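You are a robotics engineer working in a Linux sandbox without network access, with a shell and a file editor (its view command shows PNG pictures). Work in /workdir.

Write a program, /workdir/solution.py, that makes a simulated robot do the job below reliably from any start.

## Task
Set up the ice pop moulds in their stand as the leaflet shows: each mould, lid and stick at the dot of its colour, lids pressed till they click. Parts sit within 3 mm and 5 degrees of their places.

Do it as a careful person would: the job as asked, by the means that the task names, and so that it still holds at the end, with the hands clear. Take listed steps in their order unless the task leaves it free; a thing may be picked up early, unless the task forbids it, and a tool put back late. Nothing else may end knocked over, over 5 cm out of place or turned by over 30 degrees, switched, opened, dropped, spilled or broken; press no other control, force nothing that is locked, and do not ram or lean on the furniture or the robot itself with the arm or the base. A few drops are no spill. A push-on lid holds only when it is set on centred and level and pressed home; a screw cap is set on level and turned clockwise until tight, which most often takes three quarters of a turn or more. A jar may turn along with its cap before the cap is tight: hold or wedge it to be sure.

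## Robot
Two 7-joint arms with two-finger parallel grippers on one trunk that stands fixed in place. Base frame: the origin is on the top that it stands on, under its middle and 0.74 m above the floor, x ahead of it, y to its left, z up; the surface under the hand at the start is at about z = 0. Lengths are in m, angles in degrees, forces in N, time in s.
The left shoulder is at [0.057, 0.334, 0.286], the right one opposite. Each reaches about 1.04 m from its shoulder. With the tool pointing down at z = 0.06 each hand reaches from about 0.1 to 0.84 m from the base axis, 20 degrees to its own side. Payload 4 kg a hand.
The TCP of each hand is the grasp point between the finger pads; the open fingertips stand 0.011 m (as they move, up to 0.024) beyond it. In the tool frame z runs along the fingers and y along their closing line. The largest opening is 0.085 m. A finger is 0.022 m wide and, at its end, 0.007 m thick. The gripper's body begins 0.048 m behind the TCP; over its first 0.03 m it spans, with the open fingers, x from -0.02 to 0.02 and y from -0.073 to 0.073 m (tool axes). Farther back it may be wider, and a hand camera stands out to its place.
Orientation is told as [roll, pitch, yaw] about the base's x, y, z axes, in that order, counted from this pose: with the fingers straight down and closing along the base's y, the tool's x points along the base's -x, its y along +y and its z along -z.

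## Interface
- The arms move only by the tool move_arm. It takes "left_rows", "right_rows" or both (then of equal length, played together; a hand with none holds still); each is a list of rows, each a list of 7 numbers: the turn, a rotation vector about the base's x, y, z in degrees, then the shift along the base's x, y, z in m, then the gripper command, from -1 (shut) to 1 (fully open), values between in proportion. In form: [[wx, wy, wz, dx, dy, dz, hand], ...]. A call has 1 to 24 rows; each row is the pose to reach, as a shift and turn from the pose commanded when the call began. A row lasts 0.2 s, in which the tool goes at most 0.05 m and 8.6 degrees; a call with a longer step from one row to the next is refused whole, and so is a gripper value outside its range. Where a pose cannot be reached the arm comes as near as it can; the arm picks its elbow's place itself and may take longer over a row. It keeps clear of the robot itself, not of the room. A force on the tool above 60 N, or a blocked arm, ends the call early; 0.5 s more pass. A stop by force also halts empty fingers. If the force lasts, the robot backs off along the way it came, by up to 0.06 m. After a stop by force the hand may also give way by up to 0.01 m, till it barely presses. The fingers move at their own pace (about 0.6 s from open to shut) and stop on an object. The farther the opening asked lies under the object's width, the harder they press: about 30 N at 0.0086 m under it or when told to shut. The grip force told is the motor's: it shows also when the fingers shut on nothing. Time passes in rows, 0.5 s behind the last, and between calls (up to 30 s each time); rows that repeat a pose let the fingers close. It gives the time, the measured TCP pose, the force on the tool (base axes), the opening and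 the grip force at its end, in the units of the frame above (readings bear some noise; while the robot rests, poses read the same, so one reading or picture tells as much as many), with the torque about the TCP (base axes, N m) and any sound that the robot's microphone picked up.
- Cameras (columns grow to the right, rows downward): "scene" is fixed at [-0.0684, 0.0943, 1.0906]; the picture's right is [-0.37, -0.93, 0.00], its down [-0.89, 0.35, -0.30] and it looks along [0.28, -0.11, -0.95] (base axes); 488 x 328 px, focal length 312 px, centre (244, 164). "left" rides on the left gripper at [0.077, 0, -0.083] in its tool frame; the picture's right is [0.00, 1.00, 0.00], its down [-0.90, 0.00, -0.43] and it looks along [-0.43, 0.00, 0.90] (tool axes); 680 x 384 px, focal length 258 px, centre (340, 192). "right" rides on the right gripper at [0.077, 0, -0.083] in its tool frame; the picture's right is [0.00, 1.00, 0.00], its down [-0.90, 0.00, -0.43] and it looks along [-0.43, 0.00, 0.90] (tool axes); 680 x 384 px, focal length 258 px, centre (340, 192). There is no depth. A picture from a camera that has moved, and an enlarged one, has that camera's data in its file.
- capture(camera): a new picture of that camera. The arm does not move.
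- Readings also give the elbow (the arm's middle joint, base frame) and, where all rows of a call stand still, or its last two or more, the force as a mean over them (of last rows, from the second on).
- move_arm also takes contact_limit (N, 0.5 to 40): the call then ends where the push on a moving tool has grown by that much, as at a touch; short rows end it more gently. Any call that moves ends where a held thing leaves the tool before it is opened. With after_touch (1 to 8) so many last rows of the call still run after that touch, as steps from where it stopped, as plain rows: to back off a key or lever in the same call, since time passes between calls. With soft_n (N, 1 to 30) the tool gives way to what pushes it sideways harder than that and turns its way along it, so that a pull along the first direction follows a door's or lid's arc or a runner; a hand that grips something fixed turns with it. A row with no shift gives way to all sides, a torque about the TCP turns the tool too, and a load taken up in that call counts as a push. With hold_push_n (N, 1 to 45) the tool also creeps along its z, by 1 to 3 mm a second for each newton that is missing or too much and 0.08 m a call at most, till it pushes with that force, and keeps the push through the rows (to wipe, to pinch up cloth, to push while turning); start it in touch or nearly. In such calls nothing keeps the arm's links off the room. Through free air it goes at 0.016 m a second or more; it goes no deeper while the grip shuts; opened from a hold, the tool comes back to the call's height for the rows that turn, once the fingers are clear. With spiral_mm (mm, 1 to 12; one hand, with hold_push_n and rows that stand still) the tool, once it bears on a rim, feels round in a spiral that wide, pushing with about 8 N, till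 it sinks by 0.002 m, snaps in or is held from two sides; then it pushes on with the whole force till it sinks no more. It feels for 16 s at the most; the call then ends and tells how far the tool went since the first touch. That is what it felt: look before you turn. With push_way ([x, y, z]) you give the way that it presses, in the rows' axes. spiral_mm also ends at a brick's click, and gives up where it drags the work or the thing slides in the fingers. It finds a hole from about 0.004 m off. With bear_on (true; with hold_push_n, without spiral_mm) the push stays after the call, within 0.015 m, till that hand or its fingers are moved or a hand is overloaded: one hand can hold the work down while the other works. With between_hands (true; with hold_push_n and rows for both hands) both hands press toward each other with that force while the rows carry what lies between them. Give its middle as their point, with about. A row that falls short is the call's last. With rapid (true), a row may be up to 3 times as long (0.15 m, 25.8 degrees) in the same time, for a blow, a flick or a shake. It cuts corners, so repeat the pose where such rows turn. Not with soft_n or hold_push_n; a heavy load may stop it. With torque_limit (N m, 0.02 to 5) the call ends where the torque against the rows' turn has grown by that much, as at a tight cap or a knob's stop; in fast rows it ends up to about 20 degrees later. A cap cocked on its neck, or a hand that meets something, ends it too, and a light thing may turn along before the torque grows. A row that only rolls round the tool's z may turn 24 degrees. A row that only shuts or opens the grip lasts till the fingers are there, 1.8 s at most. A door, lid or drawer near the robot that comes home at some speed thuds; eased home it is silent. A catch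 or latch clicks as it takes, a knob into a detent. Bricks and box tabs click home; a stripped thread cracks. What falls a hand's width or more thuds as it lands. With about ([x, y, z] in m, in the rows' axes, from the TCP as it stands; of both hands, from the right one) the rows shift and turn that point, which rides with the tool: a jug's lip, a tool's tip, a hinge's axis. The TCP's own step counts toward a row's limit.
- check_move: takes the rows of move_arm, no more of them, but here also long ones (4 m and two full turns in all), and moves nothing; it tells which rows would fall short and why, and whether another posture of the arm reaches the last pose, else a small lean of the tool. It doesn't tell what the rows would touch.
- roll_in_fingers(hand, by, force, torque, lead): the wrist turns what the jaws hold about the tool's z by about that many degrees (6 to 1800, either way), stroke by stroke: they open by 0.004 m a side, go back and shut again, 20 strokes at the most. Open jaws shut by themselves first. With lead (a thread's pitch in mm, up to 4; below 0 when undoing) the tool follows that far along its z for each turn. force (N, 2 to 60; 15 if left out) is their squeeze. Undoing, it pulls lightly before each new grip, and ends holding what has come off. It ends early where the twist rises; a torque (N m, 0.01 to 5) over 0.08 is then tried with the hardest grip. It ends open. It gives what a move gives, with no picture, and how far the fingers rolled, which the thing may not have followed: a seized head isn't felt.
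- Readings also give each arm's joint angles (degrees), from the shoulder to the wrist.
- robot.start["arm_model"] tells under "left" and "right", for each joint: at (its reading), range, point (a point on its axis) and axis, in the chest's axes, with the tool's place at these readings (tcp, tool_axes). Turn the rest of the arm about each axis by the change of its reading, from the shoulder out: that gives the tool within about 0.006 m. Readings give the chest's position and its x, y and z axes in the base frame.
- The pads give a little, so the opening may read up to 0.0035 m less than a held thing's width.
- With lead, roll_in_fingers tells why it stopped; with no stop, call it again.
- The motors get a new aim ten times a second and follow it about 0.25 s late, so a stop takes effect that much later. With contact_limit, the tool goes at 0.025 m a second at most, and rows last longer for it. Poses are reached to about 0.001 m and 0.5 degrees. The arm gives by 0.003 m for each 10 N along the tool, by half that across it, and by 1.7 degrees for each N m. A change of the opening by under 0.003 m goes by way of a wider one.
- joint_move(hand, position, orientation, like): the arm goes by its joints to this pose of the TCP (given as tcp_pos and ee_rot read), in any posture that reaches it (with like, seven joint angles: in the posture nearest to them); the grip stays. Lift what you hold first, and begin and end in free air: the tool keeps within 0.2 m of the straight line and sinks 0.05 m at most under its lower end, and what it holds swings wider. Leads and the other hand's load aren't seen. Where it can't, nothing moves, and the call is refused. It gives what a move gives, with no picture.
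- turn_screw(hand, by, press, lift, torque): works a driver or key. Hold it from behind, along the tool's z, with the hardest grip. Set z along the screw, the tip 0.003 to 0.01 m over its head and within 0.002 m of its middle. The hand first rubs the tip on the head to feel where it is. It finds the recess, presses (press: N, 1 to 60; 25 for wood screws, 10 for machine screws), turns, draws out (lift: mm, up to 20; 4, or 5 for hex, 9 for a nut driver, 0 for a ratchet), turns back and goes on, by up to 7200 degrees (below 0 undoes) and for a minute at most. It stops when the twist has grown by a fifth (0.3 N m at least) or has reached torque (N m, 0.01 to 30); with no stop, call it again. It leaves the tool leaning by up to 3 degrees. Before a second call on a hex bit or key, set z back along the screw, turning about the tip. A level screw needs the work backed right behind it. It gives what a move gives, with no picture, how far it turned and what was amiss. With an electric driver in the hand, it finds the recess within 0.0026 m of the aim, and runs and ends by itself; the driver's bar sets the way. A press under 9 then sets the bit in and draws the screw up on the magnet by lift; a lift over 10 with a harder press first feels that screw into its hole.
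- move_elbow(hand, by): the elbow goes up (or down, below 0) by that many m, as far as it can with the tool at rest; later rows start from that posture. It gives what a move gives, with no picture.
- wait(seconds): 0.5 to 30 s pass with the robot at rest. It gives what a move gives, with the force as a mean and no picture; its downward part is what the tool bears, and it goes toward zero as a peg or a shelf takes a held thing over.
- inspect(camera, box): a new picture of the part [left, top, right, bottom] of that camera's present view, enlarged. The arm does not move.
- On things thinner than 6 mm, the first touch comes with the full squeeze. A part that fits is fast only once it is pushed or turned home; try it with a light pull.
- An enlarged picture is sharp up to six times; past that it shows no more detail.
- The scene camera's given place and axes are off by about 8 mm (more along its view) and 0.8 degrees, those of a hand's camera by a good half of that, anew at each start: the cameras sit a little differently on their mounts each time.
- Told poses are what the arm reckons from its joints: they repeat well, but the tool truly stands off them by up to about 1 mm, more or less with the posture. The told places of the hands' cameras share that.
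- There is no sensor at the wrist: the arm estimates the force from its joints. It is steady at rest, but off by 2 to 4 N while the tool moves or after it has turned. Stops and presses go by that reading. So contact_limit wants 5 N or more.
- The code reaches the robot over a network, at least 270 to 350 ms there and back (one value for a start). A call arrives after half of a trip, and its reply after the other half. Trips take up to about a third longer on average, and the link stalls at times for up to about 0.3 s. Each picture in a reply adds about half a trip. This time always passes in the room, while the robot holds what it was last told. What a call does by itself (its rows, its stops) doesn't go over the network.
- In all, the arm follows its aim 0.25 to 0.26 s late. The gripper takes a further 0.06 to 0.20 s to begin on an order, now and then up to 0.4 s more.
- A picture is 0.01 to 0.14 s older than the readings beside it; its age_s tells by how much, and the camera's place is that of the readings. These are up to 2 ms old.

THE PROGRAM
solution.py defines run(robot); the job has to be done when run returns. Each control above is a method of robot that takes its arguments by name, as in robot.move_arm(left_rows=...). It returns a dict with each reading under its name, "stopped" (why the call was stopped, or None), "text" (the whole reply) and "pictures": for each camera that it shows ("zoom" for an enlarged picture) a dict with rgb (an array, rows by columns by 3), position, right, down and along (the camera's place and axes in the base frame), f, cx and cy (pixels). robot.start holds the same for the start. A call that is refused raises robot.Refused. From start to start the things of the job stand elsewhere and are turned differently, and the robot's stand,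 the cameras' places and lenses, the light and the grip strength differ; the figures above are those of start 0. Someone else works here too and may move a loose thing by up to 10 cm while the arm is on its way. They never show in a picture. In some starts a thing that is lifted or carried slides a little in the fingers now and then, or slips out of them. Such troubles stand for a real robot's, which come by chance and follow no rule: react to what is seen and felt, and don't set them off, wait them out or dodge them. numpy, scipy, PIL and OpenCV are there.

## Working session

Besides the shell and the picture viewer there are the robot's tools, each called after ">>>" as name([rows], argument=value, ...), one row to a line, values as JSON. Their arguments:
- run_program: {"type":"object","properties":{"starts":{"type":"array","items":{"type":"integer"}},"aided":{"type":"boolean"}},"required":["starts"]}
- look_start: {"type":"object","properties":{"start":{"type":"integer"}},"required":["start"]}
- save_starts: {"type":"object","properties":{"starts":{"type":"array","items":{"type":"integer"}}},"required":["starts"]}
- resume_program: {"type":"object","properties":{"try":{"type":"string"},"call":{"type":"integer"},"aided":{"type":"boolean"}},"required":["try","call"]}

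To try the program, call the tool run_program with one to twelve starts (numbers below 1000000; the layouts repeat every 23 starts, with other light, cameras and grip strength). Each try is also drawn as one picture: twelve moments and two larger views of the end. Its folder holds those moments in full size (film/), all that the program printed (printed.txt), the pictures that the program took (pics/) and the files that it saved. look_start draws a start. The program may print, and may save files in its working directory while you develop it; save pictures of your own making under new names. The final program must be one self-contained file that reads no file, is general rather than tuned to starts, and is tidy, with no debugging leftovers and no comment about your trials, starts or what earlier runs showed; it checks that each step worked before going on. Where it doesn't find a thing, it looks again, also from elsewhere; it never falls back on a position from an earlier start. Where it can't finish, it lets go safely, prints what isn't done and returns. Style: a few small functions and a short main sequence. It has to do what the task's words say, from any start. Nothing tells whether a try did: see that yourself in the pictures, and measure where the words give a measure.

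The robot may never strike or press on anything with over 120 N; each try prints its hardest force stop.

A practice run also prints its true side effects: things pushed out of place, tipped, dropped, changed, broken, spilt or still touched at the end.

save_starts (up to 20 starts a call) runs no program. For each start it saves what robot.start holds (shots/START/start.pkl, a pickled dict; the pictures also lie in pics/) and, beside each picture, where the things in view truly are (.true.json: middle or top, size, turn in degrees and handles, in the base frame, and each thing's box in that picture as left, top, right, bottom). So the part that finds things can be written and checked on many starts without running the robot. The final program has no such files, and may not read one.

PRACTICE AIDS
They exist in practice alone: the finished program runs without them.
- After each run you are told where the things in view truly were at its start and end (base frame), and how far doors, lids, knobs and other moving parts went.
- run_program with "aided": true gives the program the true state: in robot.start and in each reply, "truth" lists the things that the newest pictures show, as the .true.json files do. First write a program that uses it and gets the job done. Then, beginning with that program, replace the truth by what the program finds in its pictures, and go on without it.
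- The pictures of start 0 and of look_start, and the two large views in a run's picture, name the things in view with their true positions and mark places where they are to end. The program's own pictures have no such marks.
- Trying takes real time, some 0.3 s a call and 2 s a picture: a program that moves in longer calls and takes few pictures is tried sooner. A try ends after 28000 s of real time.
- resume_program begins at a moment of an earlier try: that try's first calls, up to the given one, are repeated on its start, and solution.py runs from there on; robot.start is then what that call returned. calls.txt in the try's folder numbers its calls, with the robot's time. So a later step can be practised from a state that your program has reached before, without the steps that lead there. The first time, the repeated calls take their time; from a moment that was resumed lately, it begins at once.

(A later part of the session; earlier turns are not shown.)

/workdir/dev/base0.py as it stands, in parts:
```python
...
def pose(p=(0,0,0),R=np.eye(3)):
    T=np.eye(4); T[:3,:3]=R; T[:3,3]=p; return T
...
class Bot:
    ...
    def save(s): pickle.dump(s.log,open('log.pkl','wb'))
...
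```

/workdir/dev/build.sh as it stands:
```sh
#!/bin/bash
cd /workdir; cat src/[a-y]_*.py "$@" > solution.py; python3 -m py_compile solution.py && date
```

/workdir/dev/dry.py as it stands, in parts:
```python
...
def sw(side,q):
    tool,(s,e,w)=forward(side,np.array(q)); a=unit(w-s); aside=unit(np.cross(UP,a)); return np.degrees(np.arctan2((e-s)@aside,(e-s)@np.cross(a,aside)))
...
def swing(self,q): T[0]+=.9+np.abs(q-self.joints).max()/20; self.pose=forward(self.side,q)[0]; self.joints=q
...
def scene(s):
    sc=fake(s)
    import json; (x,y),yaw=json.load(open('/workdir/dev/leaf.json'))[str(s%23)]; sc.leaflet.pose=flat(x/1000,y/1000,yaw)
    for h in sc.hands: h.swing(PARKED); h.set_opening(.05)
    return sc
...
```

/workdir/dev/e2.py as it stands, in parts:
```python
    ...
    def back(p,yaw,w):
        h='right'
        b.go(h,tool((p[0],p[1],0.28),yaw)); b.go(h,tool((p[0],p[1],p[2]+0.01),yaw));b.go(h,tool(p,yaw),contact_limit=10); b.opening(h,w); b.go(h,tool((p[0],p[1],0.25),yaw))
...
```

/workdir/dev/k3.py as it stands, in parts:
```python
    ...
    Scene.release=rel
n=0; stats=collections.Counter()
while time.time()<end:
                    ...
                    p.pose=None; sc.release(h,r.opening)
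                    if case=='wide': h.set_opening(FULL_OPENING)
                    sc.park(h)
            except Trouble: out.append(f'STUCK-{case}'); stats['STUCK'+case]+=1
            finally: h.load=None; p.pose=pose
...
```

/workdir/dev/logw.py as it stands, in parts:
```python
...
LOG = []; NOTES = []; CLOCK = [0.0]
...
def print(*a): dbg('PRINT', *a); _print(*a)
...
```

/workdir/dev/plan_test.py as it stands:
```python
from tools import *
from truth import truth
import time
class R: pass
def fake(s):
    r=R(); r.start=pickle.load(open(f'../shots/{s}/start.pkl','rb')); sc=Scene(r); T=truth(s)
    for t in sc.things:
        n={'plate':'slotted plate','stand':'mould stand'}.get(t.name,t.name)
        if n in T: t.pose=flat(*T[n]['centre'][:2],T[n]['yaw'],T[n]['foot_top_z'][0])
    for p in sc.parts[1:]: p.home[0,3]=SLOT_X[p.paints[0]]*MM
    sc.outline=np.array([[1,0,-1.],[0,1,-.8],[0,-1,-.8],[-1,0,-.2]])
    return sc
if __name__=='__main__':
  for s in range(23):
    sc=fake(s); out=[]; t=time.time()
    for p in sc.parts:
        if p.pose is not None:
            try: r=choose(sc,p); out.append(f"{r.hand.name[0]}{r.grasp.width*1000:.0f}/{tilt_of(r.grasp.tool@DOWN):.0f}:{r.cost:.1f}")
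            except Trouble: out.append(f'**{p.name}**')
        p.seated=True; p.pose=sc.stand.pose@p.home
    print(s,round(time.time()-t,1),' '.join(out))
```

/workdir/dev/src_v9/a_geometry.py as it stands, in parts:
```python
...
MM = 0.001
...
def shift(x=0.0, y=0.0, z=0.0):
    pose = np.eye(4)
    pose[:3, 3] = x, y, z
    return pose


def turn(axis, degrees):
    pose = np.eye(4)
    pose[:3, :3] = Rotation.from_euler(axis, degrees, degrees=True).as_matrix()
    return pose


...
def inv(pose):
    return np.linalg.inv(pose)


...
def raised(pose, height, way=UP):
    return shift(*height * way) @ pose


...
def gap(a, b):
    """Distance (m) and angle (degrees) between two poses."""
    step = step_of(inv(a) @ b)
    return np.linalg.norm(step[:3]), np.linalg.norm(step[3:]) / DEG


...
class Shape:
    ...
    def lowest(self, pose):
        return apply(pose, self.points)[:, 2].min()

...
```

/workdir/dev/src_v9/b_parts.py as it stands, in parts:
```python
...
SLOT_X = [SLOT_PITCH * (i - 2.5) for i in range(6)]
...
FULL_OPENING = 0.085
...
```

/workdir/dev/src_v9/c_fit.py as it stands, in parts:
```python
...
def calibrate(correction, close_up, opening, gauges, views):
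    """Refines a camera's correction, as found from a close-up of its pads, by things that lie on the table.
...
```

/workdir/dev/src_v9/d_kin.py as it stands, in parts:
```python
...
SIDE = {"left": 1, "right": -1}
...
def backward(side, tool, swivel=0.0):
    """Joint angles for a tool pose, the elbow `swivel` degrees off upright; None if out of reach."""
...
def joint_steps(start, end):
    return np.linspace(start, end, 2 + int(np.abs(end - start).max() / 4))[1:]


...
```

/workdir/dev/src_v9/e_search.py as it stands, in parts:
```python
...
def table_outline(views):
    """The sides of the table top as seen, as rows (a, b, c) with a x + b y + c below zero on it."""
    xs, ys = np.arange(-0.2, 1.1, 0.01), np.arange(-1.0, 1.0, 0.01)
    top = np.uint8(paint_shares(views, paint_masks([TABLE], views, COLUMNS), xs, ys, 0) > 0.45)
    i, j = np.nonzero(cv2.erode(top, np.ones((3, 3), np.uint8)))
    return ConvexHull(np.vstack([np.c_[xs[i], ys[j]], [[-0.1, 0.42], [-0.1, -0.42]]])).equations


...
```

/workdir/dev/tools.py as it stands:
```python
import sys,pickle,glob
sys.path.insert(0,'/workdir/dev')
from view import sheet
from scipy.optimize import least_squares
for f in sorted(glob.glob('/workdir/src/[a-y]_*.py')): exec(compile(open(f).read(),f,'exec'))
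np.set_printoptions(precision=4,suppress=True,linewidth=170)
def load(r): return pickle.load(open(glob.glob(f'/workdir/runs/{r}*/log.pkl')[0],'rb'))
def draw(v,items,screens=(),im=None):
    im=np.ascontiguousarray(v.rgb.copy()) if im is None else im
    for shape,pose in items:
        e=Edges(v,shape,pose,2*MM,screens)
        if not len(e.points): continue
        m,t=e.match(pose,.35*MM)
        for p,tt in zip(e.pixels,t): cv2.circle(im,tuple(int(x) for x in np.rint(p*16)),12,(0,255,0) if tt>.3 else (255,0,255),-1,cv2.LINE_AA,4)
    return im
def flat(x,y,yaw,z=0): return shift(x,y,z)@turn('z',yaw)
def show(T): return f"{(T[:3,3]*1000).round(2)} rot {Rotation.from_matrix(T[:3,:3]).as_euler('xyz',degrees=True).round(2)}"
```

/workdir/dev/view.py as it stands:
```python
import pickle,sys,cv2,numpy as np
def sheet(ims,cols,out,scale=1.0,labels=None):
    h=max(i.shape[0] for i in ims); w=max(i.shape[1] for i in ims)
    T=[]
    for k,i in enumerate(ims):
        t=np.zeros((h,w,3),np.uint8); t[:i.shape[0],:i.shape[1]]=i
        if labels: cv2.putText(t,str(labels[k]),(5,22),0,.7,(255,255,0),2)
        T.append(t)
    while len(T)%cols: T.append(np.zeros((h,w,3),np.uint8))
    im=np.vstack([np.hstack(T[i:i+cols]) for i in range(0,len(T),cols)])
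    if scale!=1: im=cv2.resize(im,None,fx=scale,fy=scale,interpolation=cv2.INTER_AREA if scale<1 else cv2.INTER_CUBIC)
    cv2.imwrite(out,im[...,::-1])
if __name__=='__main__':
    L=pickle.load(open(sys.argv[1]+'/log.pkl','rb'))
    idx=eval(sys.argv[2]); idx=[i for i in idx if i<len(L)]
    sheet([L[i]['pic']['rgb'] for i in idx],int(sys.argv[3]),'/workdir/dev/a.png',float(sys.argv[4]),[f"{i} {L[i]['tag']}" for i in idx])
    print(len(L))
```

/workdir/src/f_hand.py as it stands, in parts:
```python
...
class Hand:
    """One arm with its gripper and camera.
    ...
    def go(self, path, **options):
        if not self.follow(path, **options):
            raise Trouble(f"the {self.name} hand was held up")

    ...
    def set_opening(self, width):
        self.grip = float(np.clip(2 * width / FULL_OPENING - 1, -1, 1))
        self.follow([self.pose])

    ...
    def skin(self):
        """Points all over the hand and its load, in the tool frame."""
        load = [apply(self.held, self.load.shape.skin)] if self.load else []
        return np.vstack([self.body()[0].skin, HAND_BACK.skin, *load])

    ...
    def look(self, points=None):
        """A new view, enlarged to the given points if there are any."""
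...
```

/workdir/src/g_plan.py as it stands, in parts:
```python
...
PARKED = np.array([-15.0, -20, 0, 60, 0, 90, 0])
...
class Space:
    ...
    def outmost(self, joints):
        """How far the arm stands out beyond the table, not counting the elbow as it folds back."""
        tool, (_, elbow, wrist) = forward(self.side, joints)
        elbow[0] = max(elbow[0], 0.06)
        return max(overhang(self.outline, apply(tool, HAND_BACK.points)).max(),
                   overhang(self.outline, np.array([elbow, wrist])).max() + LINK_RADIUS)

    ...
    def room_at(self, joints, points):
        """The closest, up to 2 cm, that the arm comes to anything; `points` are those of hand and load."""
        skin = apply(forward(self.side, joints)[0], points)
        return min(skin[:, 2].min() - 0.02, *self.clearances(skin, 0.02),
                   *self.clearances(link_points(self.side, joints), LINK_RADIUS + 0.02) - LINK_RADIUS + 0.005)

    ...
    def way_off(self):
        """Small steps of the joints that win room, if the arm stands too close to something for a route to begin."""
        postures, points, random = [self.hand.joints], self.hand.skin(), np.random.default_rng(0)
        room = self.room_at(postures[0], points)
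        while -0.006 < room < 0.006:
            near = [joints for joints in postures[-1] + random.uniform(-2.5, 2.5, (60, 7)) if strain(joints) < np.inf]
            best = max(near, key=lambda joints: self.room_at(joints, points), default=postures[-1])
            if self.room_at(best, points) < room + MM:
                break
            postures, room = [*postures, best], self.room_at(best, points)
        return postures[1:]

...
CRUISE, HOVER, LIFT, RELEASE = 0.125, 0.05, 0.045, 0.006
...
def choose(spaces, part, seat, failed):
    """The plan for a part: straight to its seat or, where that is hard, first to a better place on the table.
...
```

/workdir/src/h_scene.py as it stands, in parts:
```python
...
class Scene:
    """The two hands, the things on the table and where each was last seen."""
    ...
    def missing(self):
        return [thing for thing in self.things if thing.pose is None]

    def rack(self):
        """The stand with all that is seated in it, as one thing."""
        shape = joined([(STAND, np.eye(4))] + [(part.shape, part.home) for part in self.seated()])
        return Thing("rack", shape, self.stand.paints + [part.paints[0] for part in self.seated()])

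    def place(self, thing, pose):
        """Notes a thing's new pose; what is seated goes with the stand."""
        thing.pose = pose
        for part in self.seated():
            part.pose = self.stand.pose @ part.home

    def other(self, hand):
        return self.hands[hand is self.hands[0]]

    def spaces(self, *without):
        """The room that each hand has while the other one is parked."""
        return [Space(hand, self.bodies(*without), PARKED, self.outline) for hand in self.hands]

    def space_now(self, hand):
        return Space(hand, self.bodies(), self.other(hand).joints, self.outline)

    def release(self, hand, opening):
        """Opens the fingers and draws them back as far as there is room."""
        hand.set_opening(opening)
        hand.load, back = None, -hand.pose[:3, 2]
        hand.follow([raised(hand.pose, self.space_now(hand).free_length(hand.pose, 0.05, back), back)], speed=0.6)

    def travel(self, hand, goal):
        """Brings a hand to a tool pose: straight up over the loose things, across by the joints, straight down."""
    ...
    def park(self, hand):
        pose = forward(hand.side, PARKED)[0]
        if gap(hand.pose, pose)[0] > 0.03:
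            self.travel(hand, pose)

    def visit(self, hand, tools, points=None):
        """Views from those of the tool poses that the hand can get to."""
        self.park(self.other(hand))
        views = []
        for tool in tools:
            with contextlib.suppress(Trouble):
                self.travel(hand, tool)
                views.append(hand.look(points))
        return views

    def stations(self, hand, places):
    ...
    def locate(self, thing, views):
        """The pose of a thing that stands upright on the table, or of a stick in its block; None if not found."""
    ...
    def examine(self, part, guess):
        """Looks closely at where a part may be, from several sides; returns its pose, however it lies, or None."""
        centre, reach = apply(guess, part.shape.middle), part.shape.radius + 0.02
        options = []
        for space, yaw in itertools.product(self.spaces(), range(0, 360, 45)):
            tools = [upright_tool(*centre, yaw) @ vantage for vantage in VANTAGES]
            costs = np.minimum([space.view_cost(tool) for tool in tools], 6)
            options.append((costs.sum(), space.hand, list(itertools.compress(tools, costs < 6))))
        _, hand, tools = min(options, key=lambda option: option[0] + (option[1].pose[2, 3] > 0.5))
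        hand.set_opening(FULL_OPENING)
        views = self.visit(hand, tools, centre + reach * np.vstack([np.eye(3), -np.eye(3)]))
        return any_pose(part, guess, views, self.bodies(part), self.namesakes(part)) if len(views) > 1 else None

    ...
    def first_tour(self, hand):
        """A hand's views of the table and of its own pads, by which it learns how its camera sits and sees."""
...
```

```bash
cd /workdir; python3 - <<'E'
def sub(f,a,b):
    s=open(f).read(); assert s.count(a)==1,(f,a,s.count(a)); open(f,'w').write(s.replace(a,b))
h='src/h_scene.py'
sub(h,'''        """Views from those of the tool poses that the hand can get to."""''','''        """Views from those of the tool poses that the hand can get to; close-ups of `points` with the fingers wide."""''')
sub(h,'''                self.travel(hand, tool)
                views.append(hand.look(points))''','''                self.travel(hand, tool)
                if points is not None and hand.grip < 1:
                    hand.set_opening(FULL_OPENING)
                views.append(hand.look(points))''')
sub(h,'''        hand.set_opening(FULL_OPENING)
        views = self.visit(''','''        views = self.visit(''')
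f='dev/k3.py'
sub(f,'''                    if case=='wide': h.set_opening(FULL_OPENING)
''','''                    if case=='wide':
                        p.pose=None; sc.examine(p,pose); sc.park(sc.other(h))
''')
sub(f,"n=0; stats","tools.__dict__['any_pose']=lambda *a:None\nn=0; stats")
E
cd dev; export OMP_NUM_THREADS=1 OPENBLAS_NUM_THREADS=1; (python3 k3.py 1 300 > k3a.out 2>&1 &  python3 k3.py 2 300 > k3b.out 2>&1; wait); grep -c . k3a.out k3b.out; grep "STUCK\|off\|no\|Error" k3a.out k3b.out
```

```text
k3a.out:38
k3b.out:43
k3a.out:10 mould [-0.029, -0.097] 73 r4 STUCK-load l5
k3a.out:9 lid [-0.031, -0.277] -158 l6 l10 off[1]-hover
k3a.out:10 lid [-0.055, -0.382] 130 r34R STUCK-down r36R
k3a.out:5 mould [-0.024, 0.257] 113 r15R r16R off[1]-down off[1]-wide
k3a.out:1 lid [-0.014, -0.214] -141 l5 off[1]-load l6
k3a.out:3 lid [0.023, -0.211] -101 l6 l10R off[1]-down off[1]-load
k3a.out:15 lid [0.16, -0.305] 114 r8 off[1]-load l7R
k3a.out:18 lid [0.021, -0.144] -90 l3 STUCK-wide STUCK-load l4 noway
k3a.out:21 mould [0.142, -0.341] 7 r4 off[1]-load l4 off[1]-load
k3a.out:{'hover': 73, 'down': 73, 'wide': 73, 'load': 73, 'STUCKload': 2, 'off': 9, 'STUCKdown': 1, 'STUCKwide': 1, 'noway': 1}
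k3b.out:8 mould [-0.036, -0.497] -34 r3 STUCK-load r5
k3b.out:7 lid [-0.047, 0.256] 131 r6 STUCK-hover r10R STUCK-load off[1]-load
k3b.out:2 fallen [0.008, -0.486] -146 r29R r30R STUCK-down
k3b.out:0 lid [-0.02, 0.206] -170 r4 STUCK-wide STUCK-load r6 noway
k3b.out:21 mould [-0.035, -0.281] -135 l51 noway l54R STUCK-hover
k3b.out:3 lid [0.011, -0.237] -65 r11 STUCK-load r15 STUCK-load
k3b.out:10 mould [-0.051, 0.112] -165 l5 STUCK-load r5
k3b.out:{'hover': 82, 'down': 82, 'wide': 82, 'load': 82, 'STUCKload': 6, 'STUCKhover': 2, 'off': 1, 'STUCKdown': 1, 'STUCKwide': 1, 'noway': 2}
```

```bash
cd /workdir; python3 - <<'E'
import glob
from PIL import Image, ImageDraw
S=[268,270,271,272,273,274,275,276,277]
W=Image.new('RGB',(3*620,3*330))
for i,s in enumerate(S):
    d=f'runs/030_start{s}'
    f=[f for f in sorted(glob.glob(d+'/pics/*.png')) if 'zoom' not in f][-1]
    im=Image.open(f).convert('RGB').resize((620,330)); ImageDraw.Draw(im).text((5,5),str(s),fill=(255,255,0)); W.paste(im,((i%3)*620,(i//3)*330))
W.save('dev/a.png')
W=Image.new('RGB',(3*560,3*376))
for i,s in enumerate(S):
    f=sorted(glob.glob(f'runs/030_start{s}/film/*.png'))[-1]
    im=Image.open(f).convert('RGB').resize((560,376)); ImageDraw.Draw(im).text((5,5),str(s),fill=(255,255,0)); W.paste(im,((i%3)*560,(i//3)*376))
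W.save('dev/b.png')
E
```

```text
(no output)
```

View /workdir/dev/a.png

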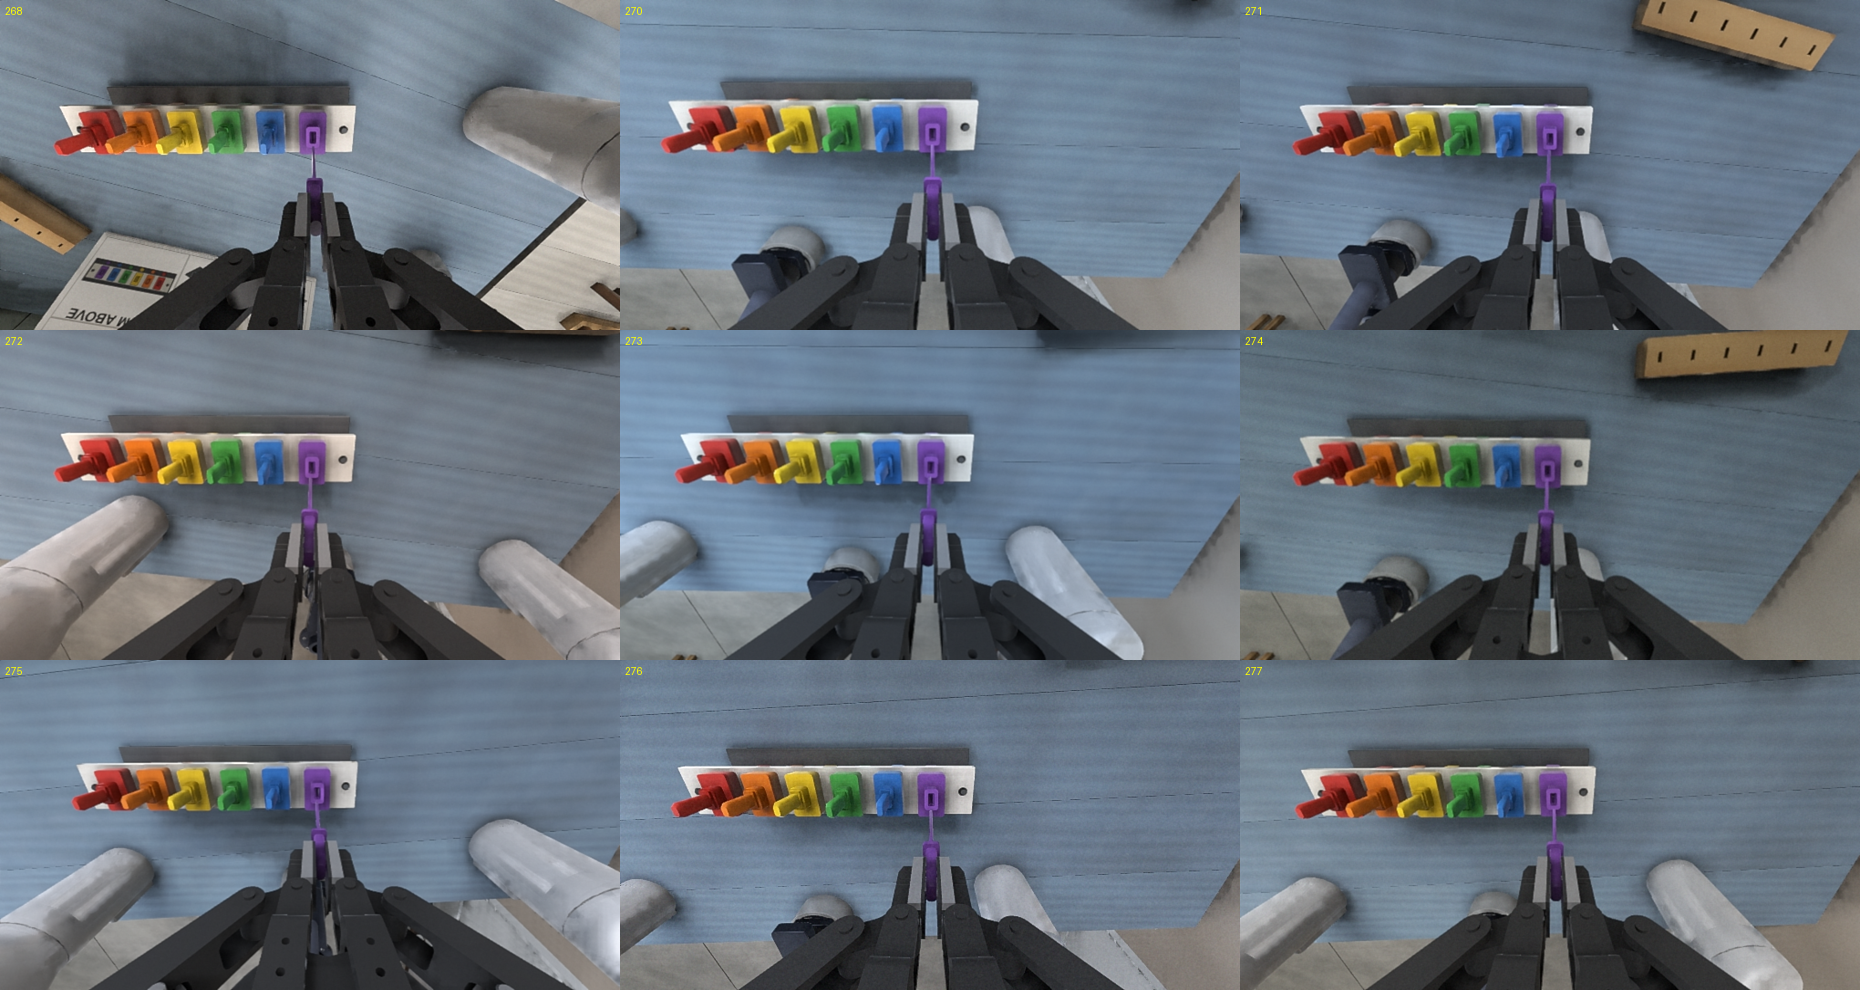

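View /workdir/dev/b.png

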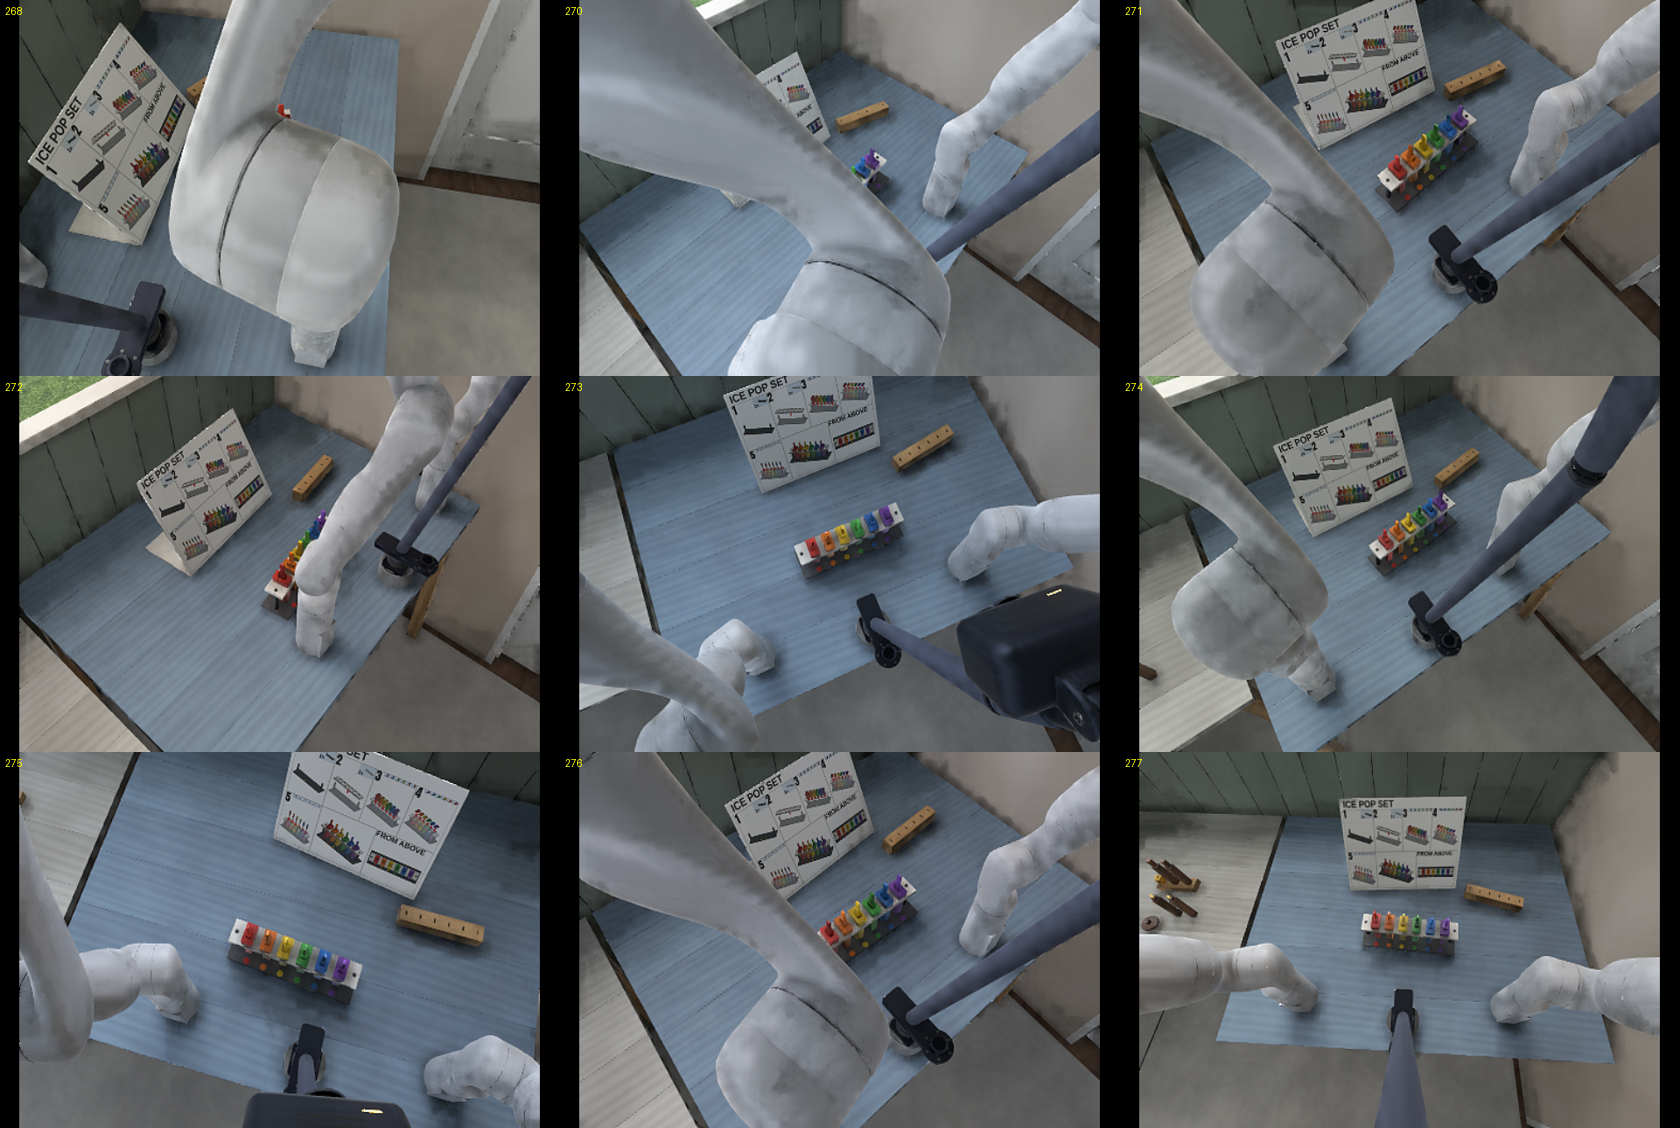

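```bash
cd /workdir/dev; cat > k4.py <<'E'
import tools, sys
from dry import *
def follow(self,path,speed=1.0,**o):
    d=gap(self.pose,path[-1])[0]; self.pose=path[-1]
    q=backward(self.side,self.pose,sw(self.side,self.joints)+rng.normal()*40*d)
    if q is not None: self.joints=q
    self.opening=max((self.grip+1)*.0425,W[0] if self.load else 0); return True
Hand.follow=follow
tools.__dict__['any_pose']=lambda *a:None
rng=np.random.default_rng(0)
CASES=[(10,'lid',-.055,-.382,130),(18,'lid',.021,-.144,-90),(7,'lid',-.047,.256,131),(0,'lid',-.02,.206,-170),(21,'mould',-.035,-.281,-135),(2,'fallen',.008,-.486,-146),(3,'lid',.011,-.237,-65),(10,'mould',-.029,-.097,73),(8,'mould',-.036,-.497,-34),(10,'mould',-.051,.112,-165)]
for s,kind,x,y,yaw in CASES[int(sys.argv[1])::2]:
    sc=scene(s); sc.outline=np.array([[1,0,-.85],[0,1,-.65],[0,-1,-.65],[-1,0,-.12]])
    for p in sc.parts[:1 if kind=='mould' else 7]: p.seated=True; p.pose=sc.stand.pose@p.home
    p=sc.parts[(1 if kind=='mould' else 7)+2]; pose=flat(x,y,yaw)
    if kind=='fallen': pose=pose@turn('y',122); pose=raised(pose,-p.shape.lowest(pose))
    p.pose=pose; failed=[]; print('==',s,kind,x,y)
    for k in range(2):
        r,direct=choose(sc.spaces(p),p,sc.stand.pose@p.home,failed)
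        h=r.space.hand; W[0]=r.grasp.width; failed.append(r); h.set_opening(r.opening)
        try: sc.travel(h,raised(p.pose@r.grasp.tool,HOVER,r.way))
        except Trouble: print(' noway'); continue
        keep=h.pose,h.joints,h.trail,h.grip,h.opening
        for case in ('hover','down','wide','load'):
            h.pose,h.joints,h.trail,h.grip,h.opening=keep
            try:
                if case!='hover': h.go([pose@r.grasp.tool])
                if case=='load':
                    if r.grasp.width==0: continue
                    h.held=inv(r.grasp.tool); h.load=p; p.pose=None; h.set_opening(0); h.go([raised(h.pose,.045,r.way)])
                    sc.travel(h,raised(r.goal@r.grasp.tool,p.kind.depth+.035 if direct else HOVER))
                else:
                    p.pose=None; sc.release(h,r.opening)
                    if case=='wide': sc.examine(p,pose); sc.park(sc.other(h))
                    sc.park(h)
            except Trouble as e:
                g=sc.hands['right' in str(e)]; sp=sc.space_now(g); pts=g.skin(); back=[g.joints,*g.trail[::-1]]
                print(' ',h.name,case,g.name,'z',g.pose[2,3].round(3),'start',round(sp.room_at(g.joints,pts)*1000),round(sp.outmost(g.joints)*1000),
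                      [[round(sp.room_at(q,pts)*1000) for q in joint_steps(a,b)][:12] for a,b in zip(back,back[1:])][:3],'out',[round(1000*max(sp.outmost(q) for q in joint_steps(a,b))) for a,b in zip(back,back[1:])],flush=True)
            finally: h.load=None; p.pose=pose
            sc.other(h).swing(PARKED)
        h.swing(PARKED)
E
export OMP_NUM_THREADS=1 OPENBLAS_NUM_THREADS=1; (python3 k4.py 0 > k4a.out 2>&1 &  python3 k4.py 1 > k4b.out 2>&1; wait); cat k4a.out k4b.out
```

```text
== 10 lid -0.055 -0.382
== 7 lid -0.047 0.256
  right load right z 0.157 start 20 -10 [[19, 12, 4, -2], [4, 10, 13, 13, 12, 12, 12, 12, 12, 11, 11, 11], [8, 7, 7, 7, 7, 8, 8, 8, 9, 9, 9, 9]] out [-18, -1, 4, -85, -89, -179, -124]
== 21 mould -0.035 -0.281
 noway
  left hover left z 0.203 start -7 42 [[3, 12], [11, 10, 10, 17, 20, 20, 20, 20, 20, 20, 20], [20, 20, 20, 20, 20, 20, 20, 20, 20, 20, 20, 20]] out [38, 3, -124]
== 3 lid 0.011 -0.237
== 8 mould -0.036 -0.497
  right load right z 0.225 start 20 19 [[20, 20, 20, 20, 20, 20, 20, 20, 20, 20, 20, 20], [20, 20, 20, 20, 20, 20, 20, 20, 20, 20, 20, 20], [20, 20, 20, 20, 20, 20, 20, 20, 20, 20, 20, 20]] out [144, 29, -21]
== 18 lid 0.021 -0.144
  left wide right z 0.191 start 20 -1 [[20, 20, 20, 20, 20, 20, 20, 20, 20, 20, 20, 20], [20, 20, 20, 20, 20, 20, 20], [20, 20, 20, 20, 20, 20, 20]] out [124, -13, -101, -124, -124, -124]
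== 0 lid -0.02 0.206
  right wide left z 0.191 start 20 15 [[20, 20, 20, 20, 20, 20, 20, 20, 20, 20, 20, 20], [20, 20, 20, 20, 20], [20, 20, 18, 16, 20]] out [126, 4, -57, -113]
  right wide left z 0.191 start 20 15 [[20, 20, 20, 20, 20, 20, 20, 20, 20, 20, 20, 20], [20, 20, 20, 20, 20], [20, 20, 18, 16, 20]] out [128, 4, -57, -113]
== 2 fallen 0.008 -0.486
== 10 mould -0.029 -0.097
== 10 mould -0.051 0.112
  left load left z 0.223 start 20 -4 [[20, 20, 20, 20, 20, 20, 20, 20, 20, 20, 20, 20], [20, 19, 20, 19, 19, 15, 13, 11, 11, 12, 15, 19], [20, 20, 20, 20, 20, 20, 20, 20, 20, 20, 20, 20]] out [123, -11, -124, -124]
```

```bash
cd /workdir; sed -i 's/while -0.006 < room < 0.006:/while -0.015 < room < 0.006:/' src/g_plan.py; cat > dev/state.py <<'E'

def _restore(sc):
    LOG.extend([('pad', {}, {})] * 30)
    right = sc.hands[1]
    right.grip = float(np.clip(2 * right.opening / FULL_OPENING - 1, -1, 1))
    right.trail = [PARKED, np.array([61., -34, 0, 94, 13, 67, 25]), np.array([112., -3, 0, 115, 2, 103, 4])]
    for part in sc.parts[1:]:
        part.home[0, 3] = SLOT_X[part.paints[0]] * MM
    for part in sc.parts[:7]:
        part.seated = True
    sc.slots = list(range(6))
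    sc.place(sc.stand, shift(0.263, -0.08) @ turn('z', 89.3))
    sc.outline = np.array([[1, 0, -.8], [0, 1, -.55], [0, -1, -.6], [-1, 0, -.1]])
    room = lambda: round(1000 * sc.space_now(right).room_at(right.joints, right.skin()), 1)
    print('at', right.joints, room())
    for _ in range(3):
        sc.release(right, right.opening)
        print('released', right.joints, room())
    sc.park(right)
    print('parked', right.joints)
    for hand in sc.hands:
        hand.set_opening(0.05)
    tours, close_ups = zip(*[sc.first_tour(hand) for hand in sc.hands])
    sc.outline = table_outline(tours[0] + tours[1])
    sc.leaflet.pose = sc.locate(sc.leaflet, tours[0] + tours[1])
    for hand, own, close_up in zip(sc.hands, tours, close_ups):
        hand.correction = calibrate(hand.correction, close_up, hand.opening, [(sc.rack().shape, sc.stand.pose)], own)
        for view in own:
            view.camera = view.nominal @ hand.correction
    for thing in sc.missing():
        thing.pose = sc.locate(thing, tours[0] + tours[1])
    sc.stages[:] = [sc.stages[2][:1], sc.stages[3]]
    for stick in sc.stages[-1]:
        stick.support = sc.parts[8]
Scene.first_survey = _restore
_init = Scene.__init__
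def _ini(sc, robot):
    pics = {n: robot.capture(camera=n)['pictures'][n] for n in SIDE}
    robot.start = dict(robot.wait(seconds=0.5), pictures=pics); _init(sc, robot)
Scene.__init__ = _ini
E
dev/build.sh dev/logw.py dev/state.py
```

```text
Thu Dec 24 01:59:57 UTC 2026
```

>>> resume_program(try="030_start269", call=275)

```text
start 269: the program ran to its end; ended at 758 s after 75 calls; force stops 0; side effects: none; picture: runs/031_start269/film.png
truly, at the start (base frame, m): mould stand middle [0.263, -0.08, 0.043], turned 89.0 degrees; slotted plate middle [0.404, -0.104, 0.005], turned -88.0 degrees; red mould middle [0.417, 0.149, 0.042], turned 88.0 degrees; red stick middle [0.419, -0.481, 0.06], turned -97.0 degrees; orange mould middle [0.103, 0.169, 0.042], turned -68.0 degrees; orange stick middle [0.428, -0.408, 0.06], turned -97.0 degrees; yellow mould middle [0.242, 0.336, 0.042], turned 10.0 degrees; yellow stick middle [0.415, -0.515, 0.06], turned -97.0 degrees; green mould middle [0.197, 0.185, 0.042], turned -5.0 degrees; green stick middle [0.437, -0.334, 0.06], turned -97.0 degrees; blue mould middle [0.289, 0.157, 0.042], turned 177.0 degrees; blue stick middle [0.423, -0.445, 0.06], turned -97.0 degrees; purple mould middle [0.137, 0.251, 0.042], turned 61.0 degrees; purple stick middle [0.432, -0.371, 0.06], turned -97.0 degrees; red lid middle [0.038, -0.244, 0.011], turned -64.0 degrees; orange lid middle [0.349, -0.446, 0.011], turned 146.0 degrees
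truly, at the end (base frame, m): mould stand middle [0.263, -0.08, 0.043], turned 89.0 degrees; slotted plate middle [0.259, -0.08, 0.079], turned -91.0 degrees; red mould middle [0.258, -0.194, 0.053], turned 90.0 degrees; red stick middle [0.419, -0.481, 0.06], turned -97.0 degrees; orange mould middle [0.258, -0.149, 0.053], turned 90.0 degrees; orange stick middle [0.428, -0.408, 0.06], turned -97.0 degrees; yellow mould middle [0.259, -0.103, 0.053], turned 90.0 degrees; yellow stick middle [0.415, -0.515, 0.06], turned -97.0 degrees; green mould middle [0.259, -0.057, 0.053], turned 90.0 degrees; green stick middle [0.437, -0.334, 0.06], turned -97.0 degrees; blue mould middle [0.26, -0.011, 0.053], turned 89.0 degrees; blue stick middle [0.423, -0.445, 0.06], turned -97.0 degrees; purple mould middle [0.26, 0.035, 0.053], turned 89.0 degrees; purple stick middle [0.432, -0.371, 0.06], turned -97.0 degrees; red lid middle [0.258, -0.194, 0.1], turned -91.0 degrees; orange lid middle [0.349, -0.446, 0.011], turned 146.0 degrees
at [109.3  30.7  -3.6 138.5   4.8  46.3  -1.4] 14.6
released [109.   28.4  -4.1 136.2   4.4  50.9  -1.1] 9.0
released [109.   28.5  -4.  136.2   4.4  50.9  -1.1] 8.6
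released [109.   28.5  -4.  136.2   4.4  50.9  -1.1] 8.6
parked [-14.4 -20.    0.4  60.1   0.2  90.1  -0.1]
Not in place: orange lid, yellow lid, green lid, blue lid, purple lid, red stick, orange stick, yellow stick, green stick, blue stick, purple stick
t 758 real 227 cpu 18 calls 105
```

```bash
cd /workdir; dev/build.sh; wc solution.py; awk 'length>120' solution.py; diff dev/final_030.py solution.py; grep -n "open(\|pickle\|imwrite\|dbg" solution.py; python3 -m pyflakes solution.py 2>&1 | head -3
```

```text
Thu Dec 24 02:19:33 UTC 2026
 1788 11230 90428 solution.py
885,890d884
<     def release(self, opening):
<         """Opens the fingers and draws them back."""
<         self.set_opening(opening)
<         self.load = None
<         self.follow([self.pose @ shift(z=-0.05)], speed=0.6)
< 
1024,1026c1018,1019
<     def free_rise(self, tool, height):
<         """How far the hand can go straight up from a tool pose, till all of it and its load are at `height`."""
<         wanted = max(0.0, height - apply(tool, self.hand.skin())[:, 2].min())
---
>     def free_length(self, tool, wanted, way=UP):
>         """How much of a straight move from a tool pose the arm has room for."""
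1029,1030c1022,1024
<         for rise in np.linspace(0, wanted, 2 + int(wanted / 0.02))[1:]:
<             if self.easiest([raised(tool, rise)])[0] == np.inf or min(self.clearances(own + rise * UP, 0.006)) < least:
---
>         for length in np.linspace(0, wanted, 2 + int(wanted / 0.02))[1:]:
>             room = min(self.clearances(own + length * way, 0.006))
>             if room < least or self.easiest([raised(tool, length, way)])[0] == np.inf:
1032c1026
<             reached = rise
---
>             reached = length
1034a1029,1038
>     def free_rise(self, tool, height):
>         """How far the hand can go straight up from a tool pose, till all of it and its load are at `height`."""
>         return self.free_length(tool, max(0.0, height - apply(tool, self.hand.skin())[:, 2].min()))
> 
>     def room_at(self, joints, points):
>         """The closest, up to 2 cm, that the arm comes to anything; `points` are those of hand and load."""
>         skin = apply(forward(self.side, joints)[0], points)
>         return min(skin[:, 2].min() - 0.02, *self.clearances(skin, 0.02),
>                    *self.clearances(link_points(self.side, joints), LINK_RADIUS + 0.02) - LINK_RADIUS + 0.005)
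> 
1040,1042c1044
<             skin = apply(forward(self.side, joints)[0], points)
<             room = min(room, skin[:, 2].min() - 0.02, bounds - self.outmost(joints), *self.clearances(skin, 0.02),
<                        *self.clearances(link_points(self.side, joints), LINK_RADIUS + 0.02) - LINK_RADIUS + 0.005)
---
>             room = min(room, self.room_at(joints, points), bounds - self.outmost(joints))
1046a1049,1060
>     def way_off(self):
>         """Small steps of the joints that win room, if the arm stands too close to something for a route to begin."""
>         postures, points, random = [self.hand.joints], self.hand.skin(), np.random.default_rng(0)
>         room = self.room_at(postures[0], points)
>         while -0.015 < room < 0.006:
>             near = [joints for joints in postures[-1] + random.uniform(-2.5, 2.5, (60, 7)) if strain(joints) < np.inf]
>             best = max(near, key=lambda joints: self.room_at(joints, points), default=postures[-1])
>             if self.room_at(best, points) < room + MM:
>                 break
>             postures, room = [*postures, best], self.room_at(best, points)
>         return postures[1:]
> 
1331a1346,1354
>     def space_now(self, hand):
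>         return Space(hand, self.bodies(), self.other(hand).joints, self.outline)
> 
>     def release(self, hand, opening):
>         """Opens the fingers and draws them back as far as there is room."""
>         hand.set_opening(opening)
>         hand.load, back = None, -hand.pose[:3, 2]
>         hand.follow([raised(hand.pose, self.space_now(hand).free_length(hand.pose, 0.05, back), back)], speed=0.6)
> 
1336c1359
<             space = Space(hand, self.bodies(), self.other(hand).joints, self.outline)
---
>             space = self.space_now(hand)
1339a1363,1364
>             for joints in space.way_off():
>                 hand.swing(joints)
1353c1378
<         """Views from those of the tool poses that the hand can get to."""
---
>         """Views from those of the tool poses that the hand can get to; close-ups of `points` with the fingers wide."""
1358a1384,1385
>                 if points is not None and hand.grip < 1:
>                     hand.set_opening(FULL_OPENING)
1402d1428
<         hand.set_opening(FULL_OPENING)
1600c1626
<     hand.release(plan.opening)
---
>     scene.release(hand, plan.opening)
1714c1740
<         hand.release(plan.opening)
---
>         scene.release(hand, plan.opening)
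python3.13: No module named pyflakes
```

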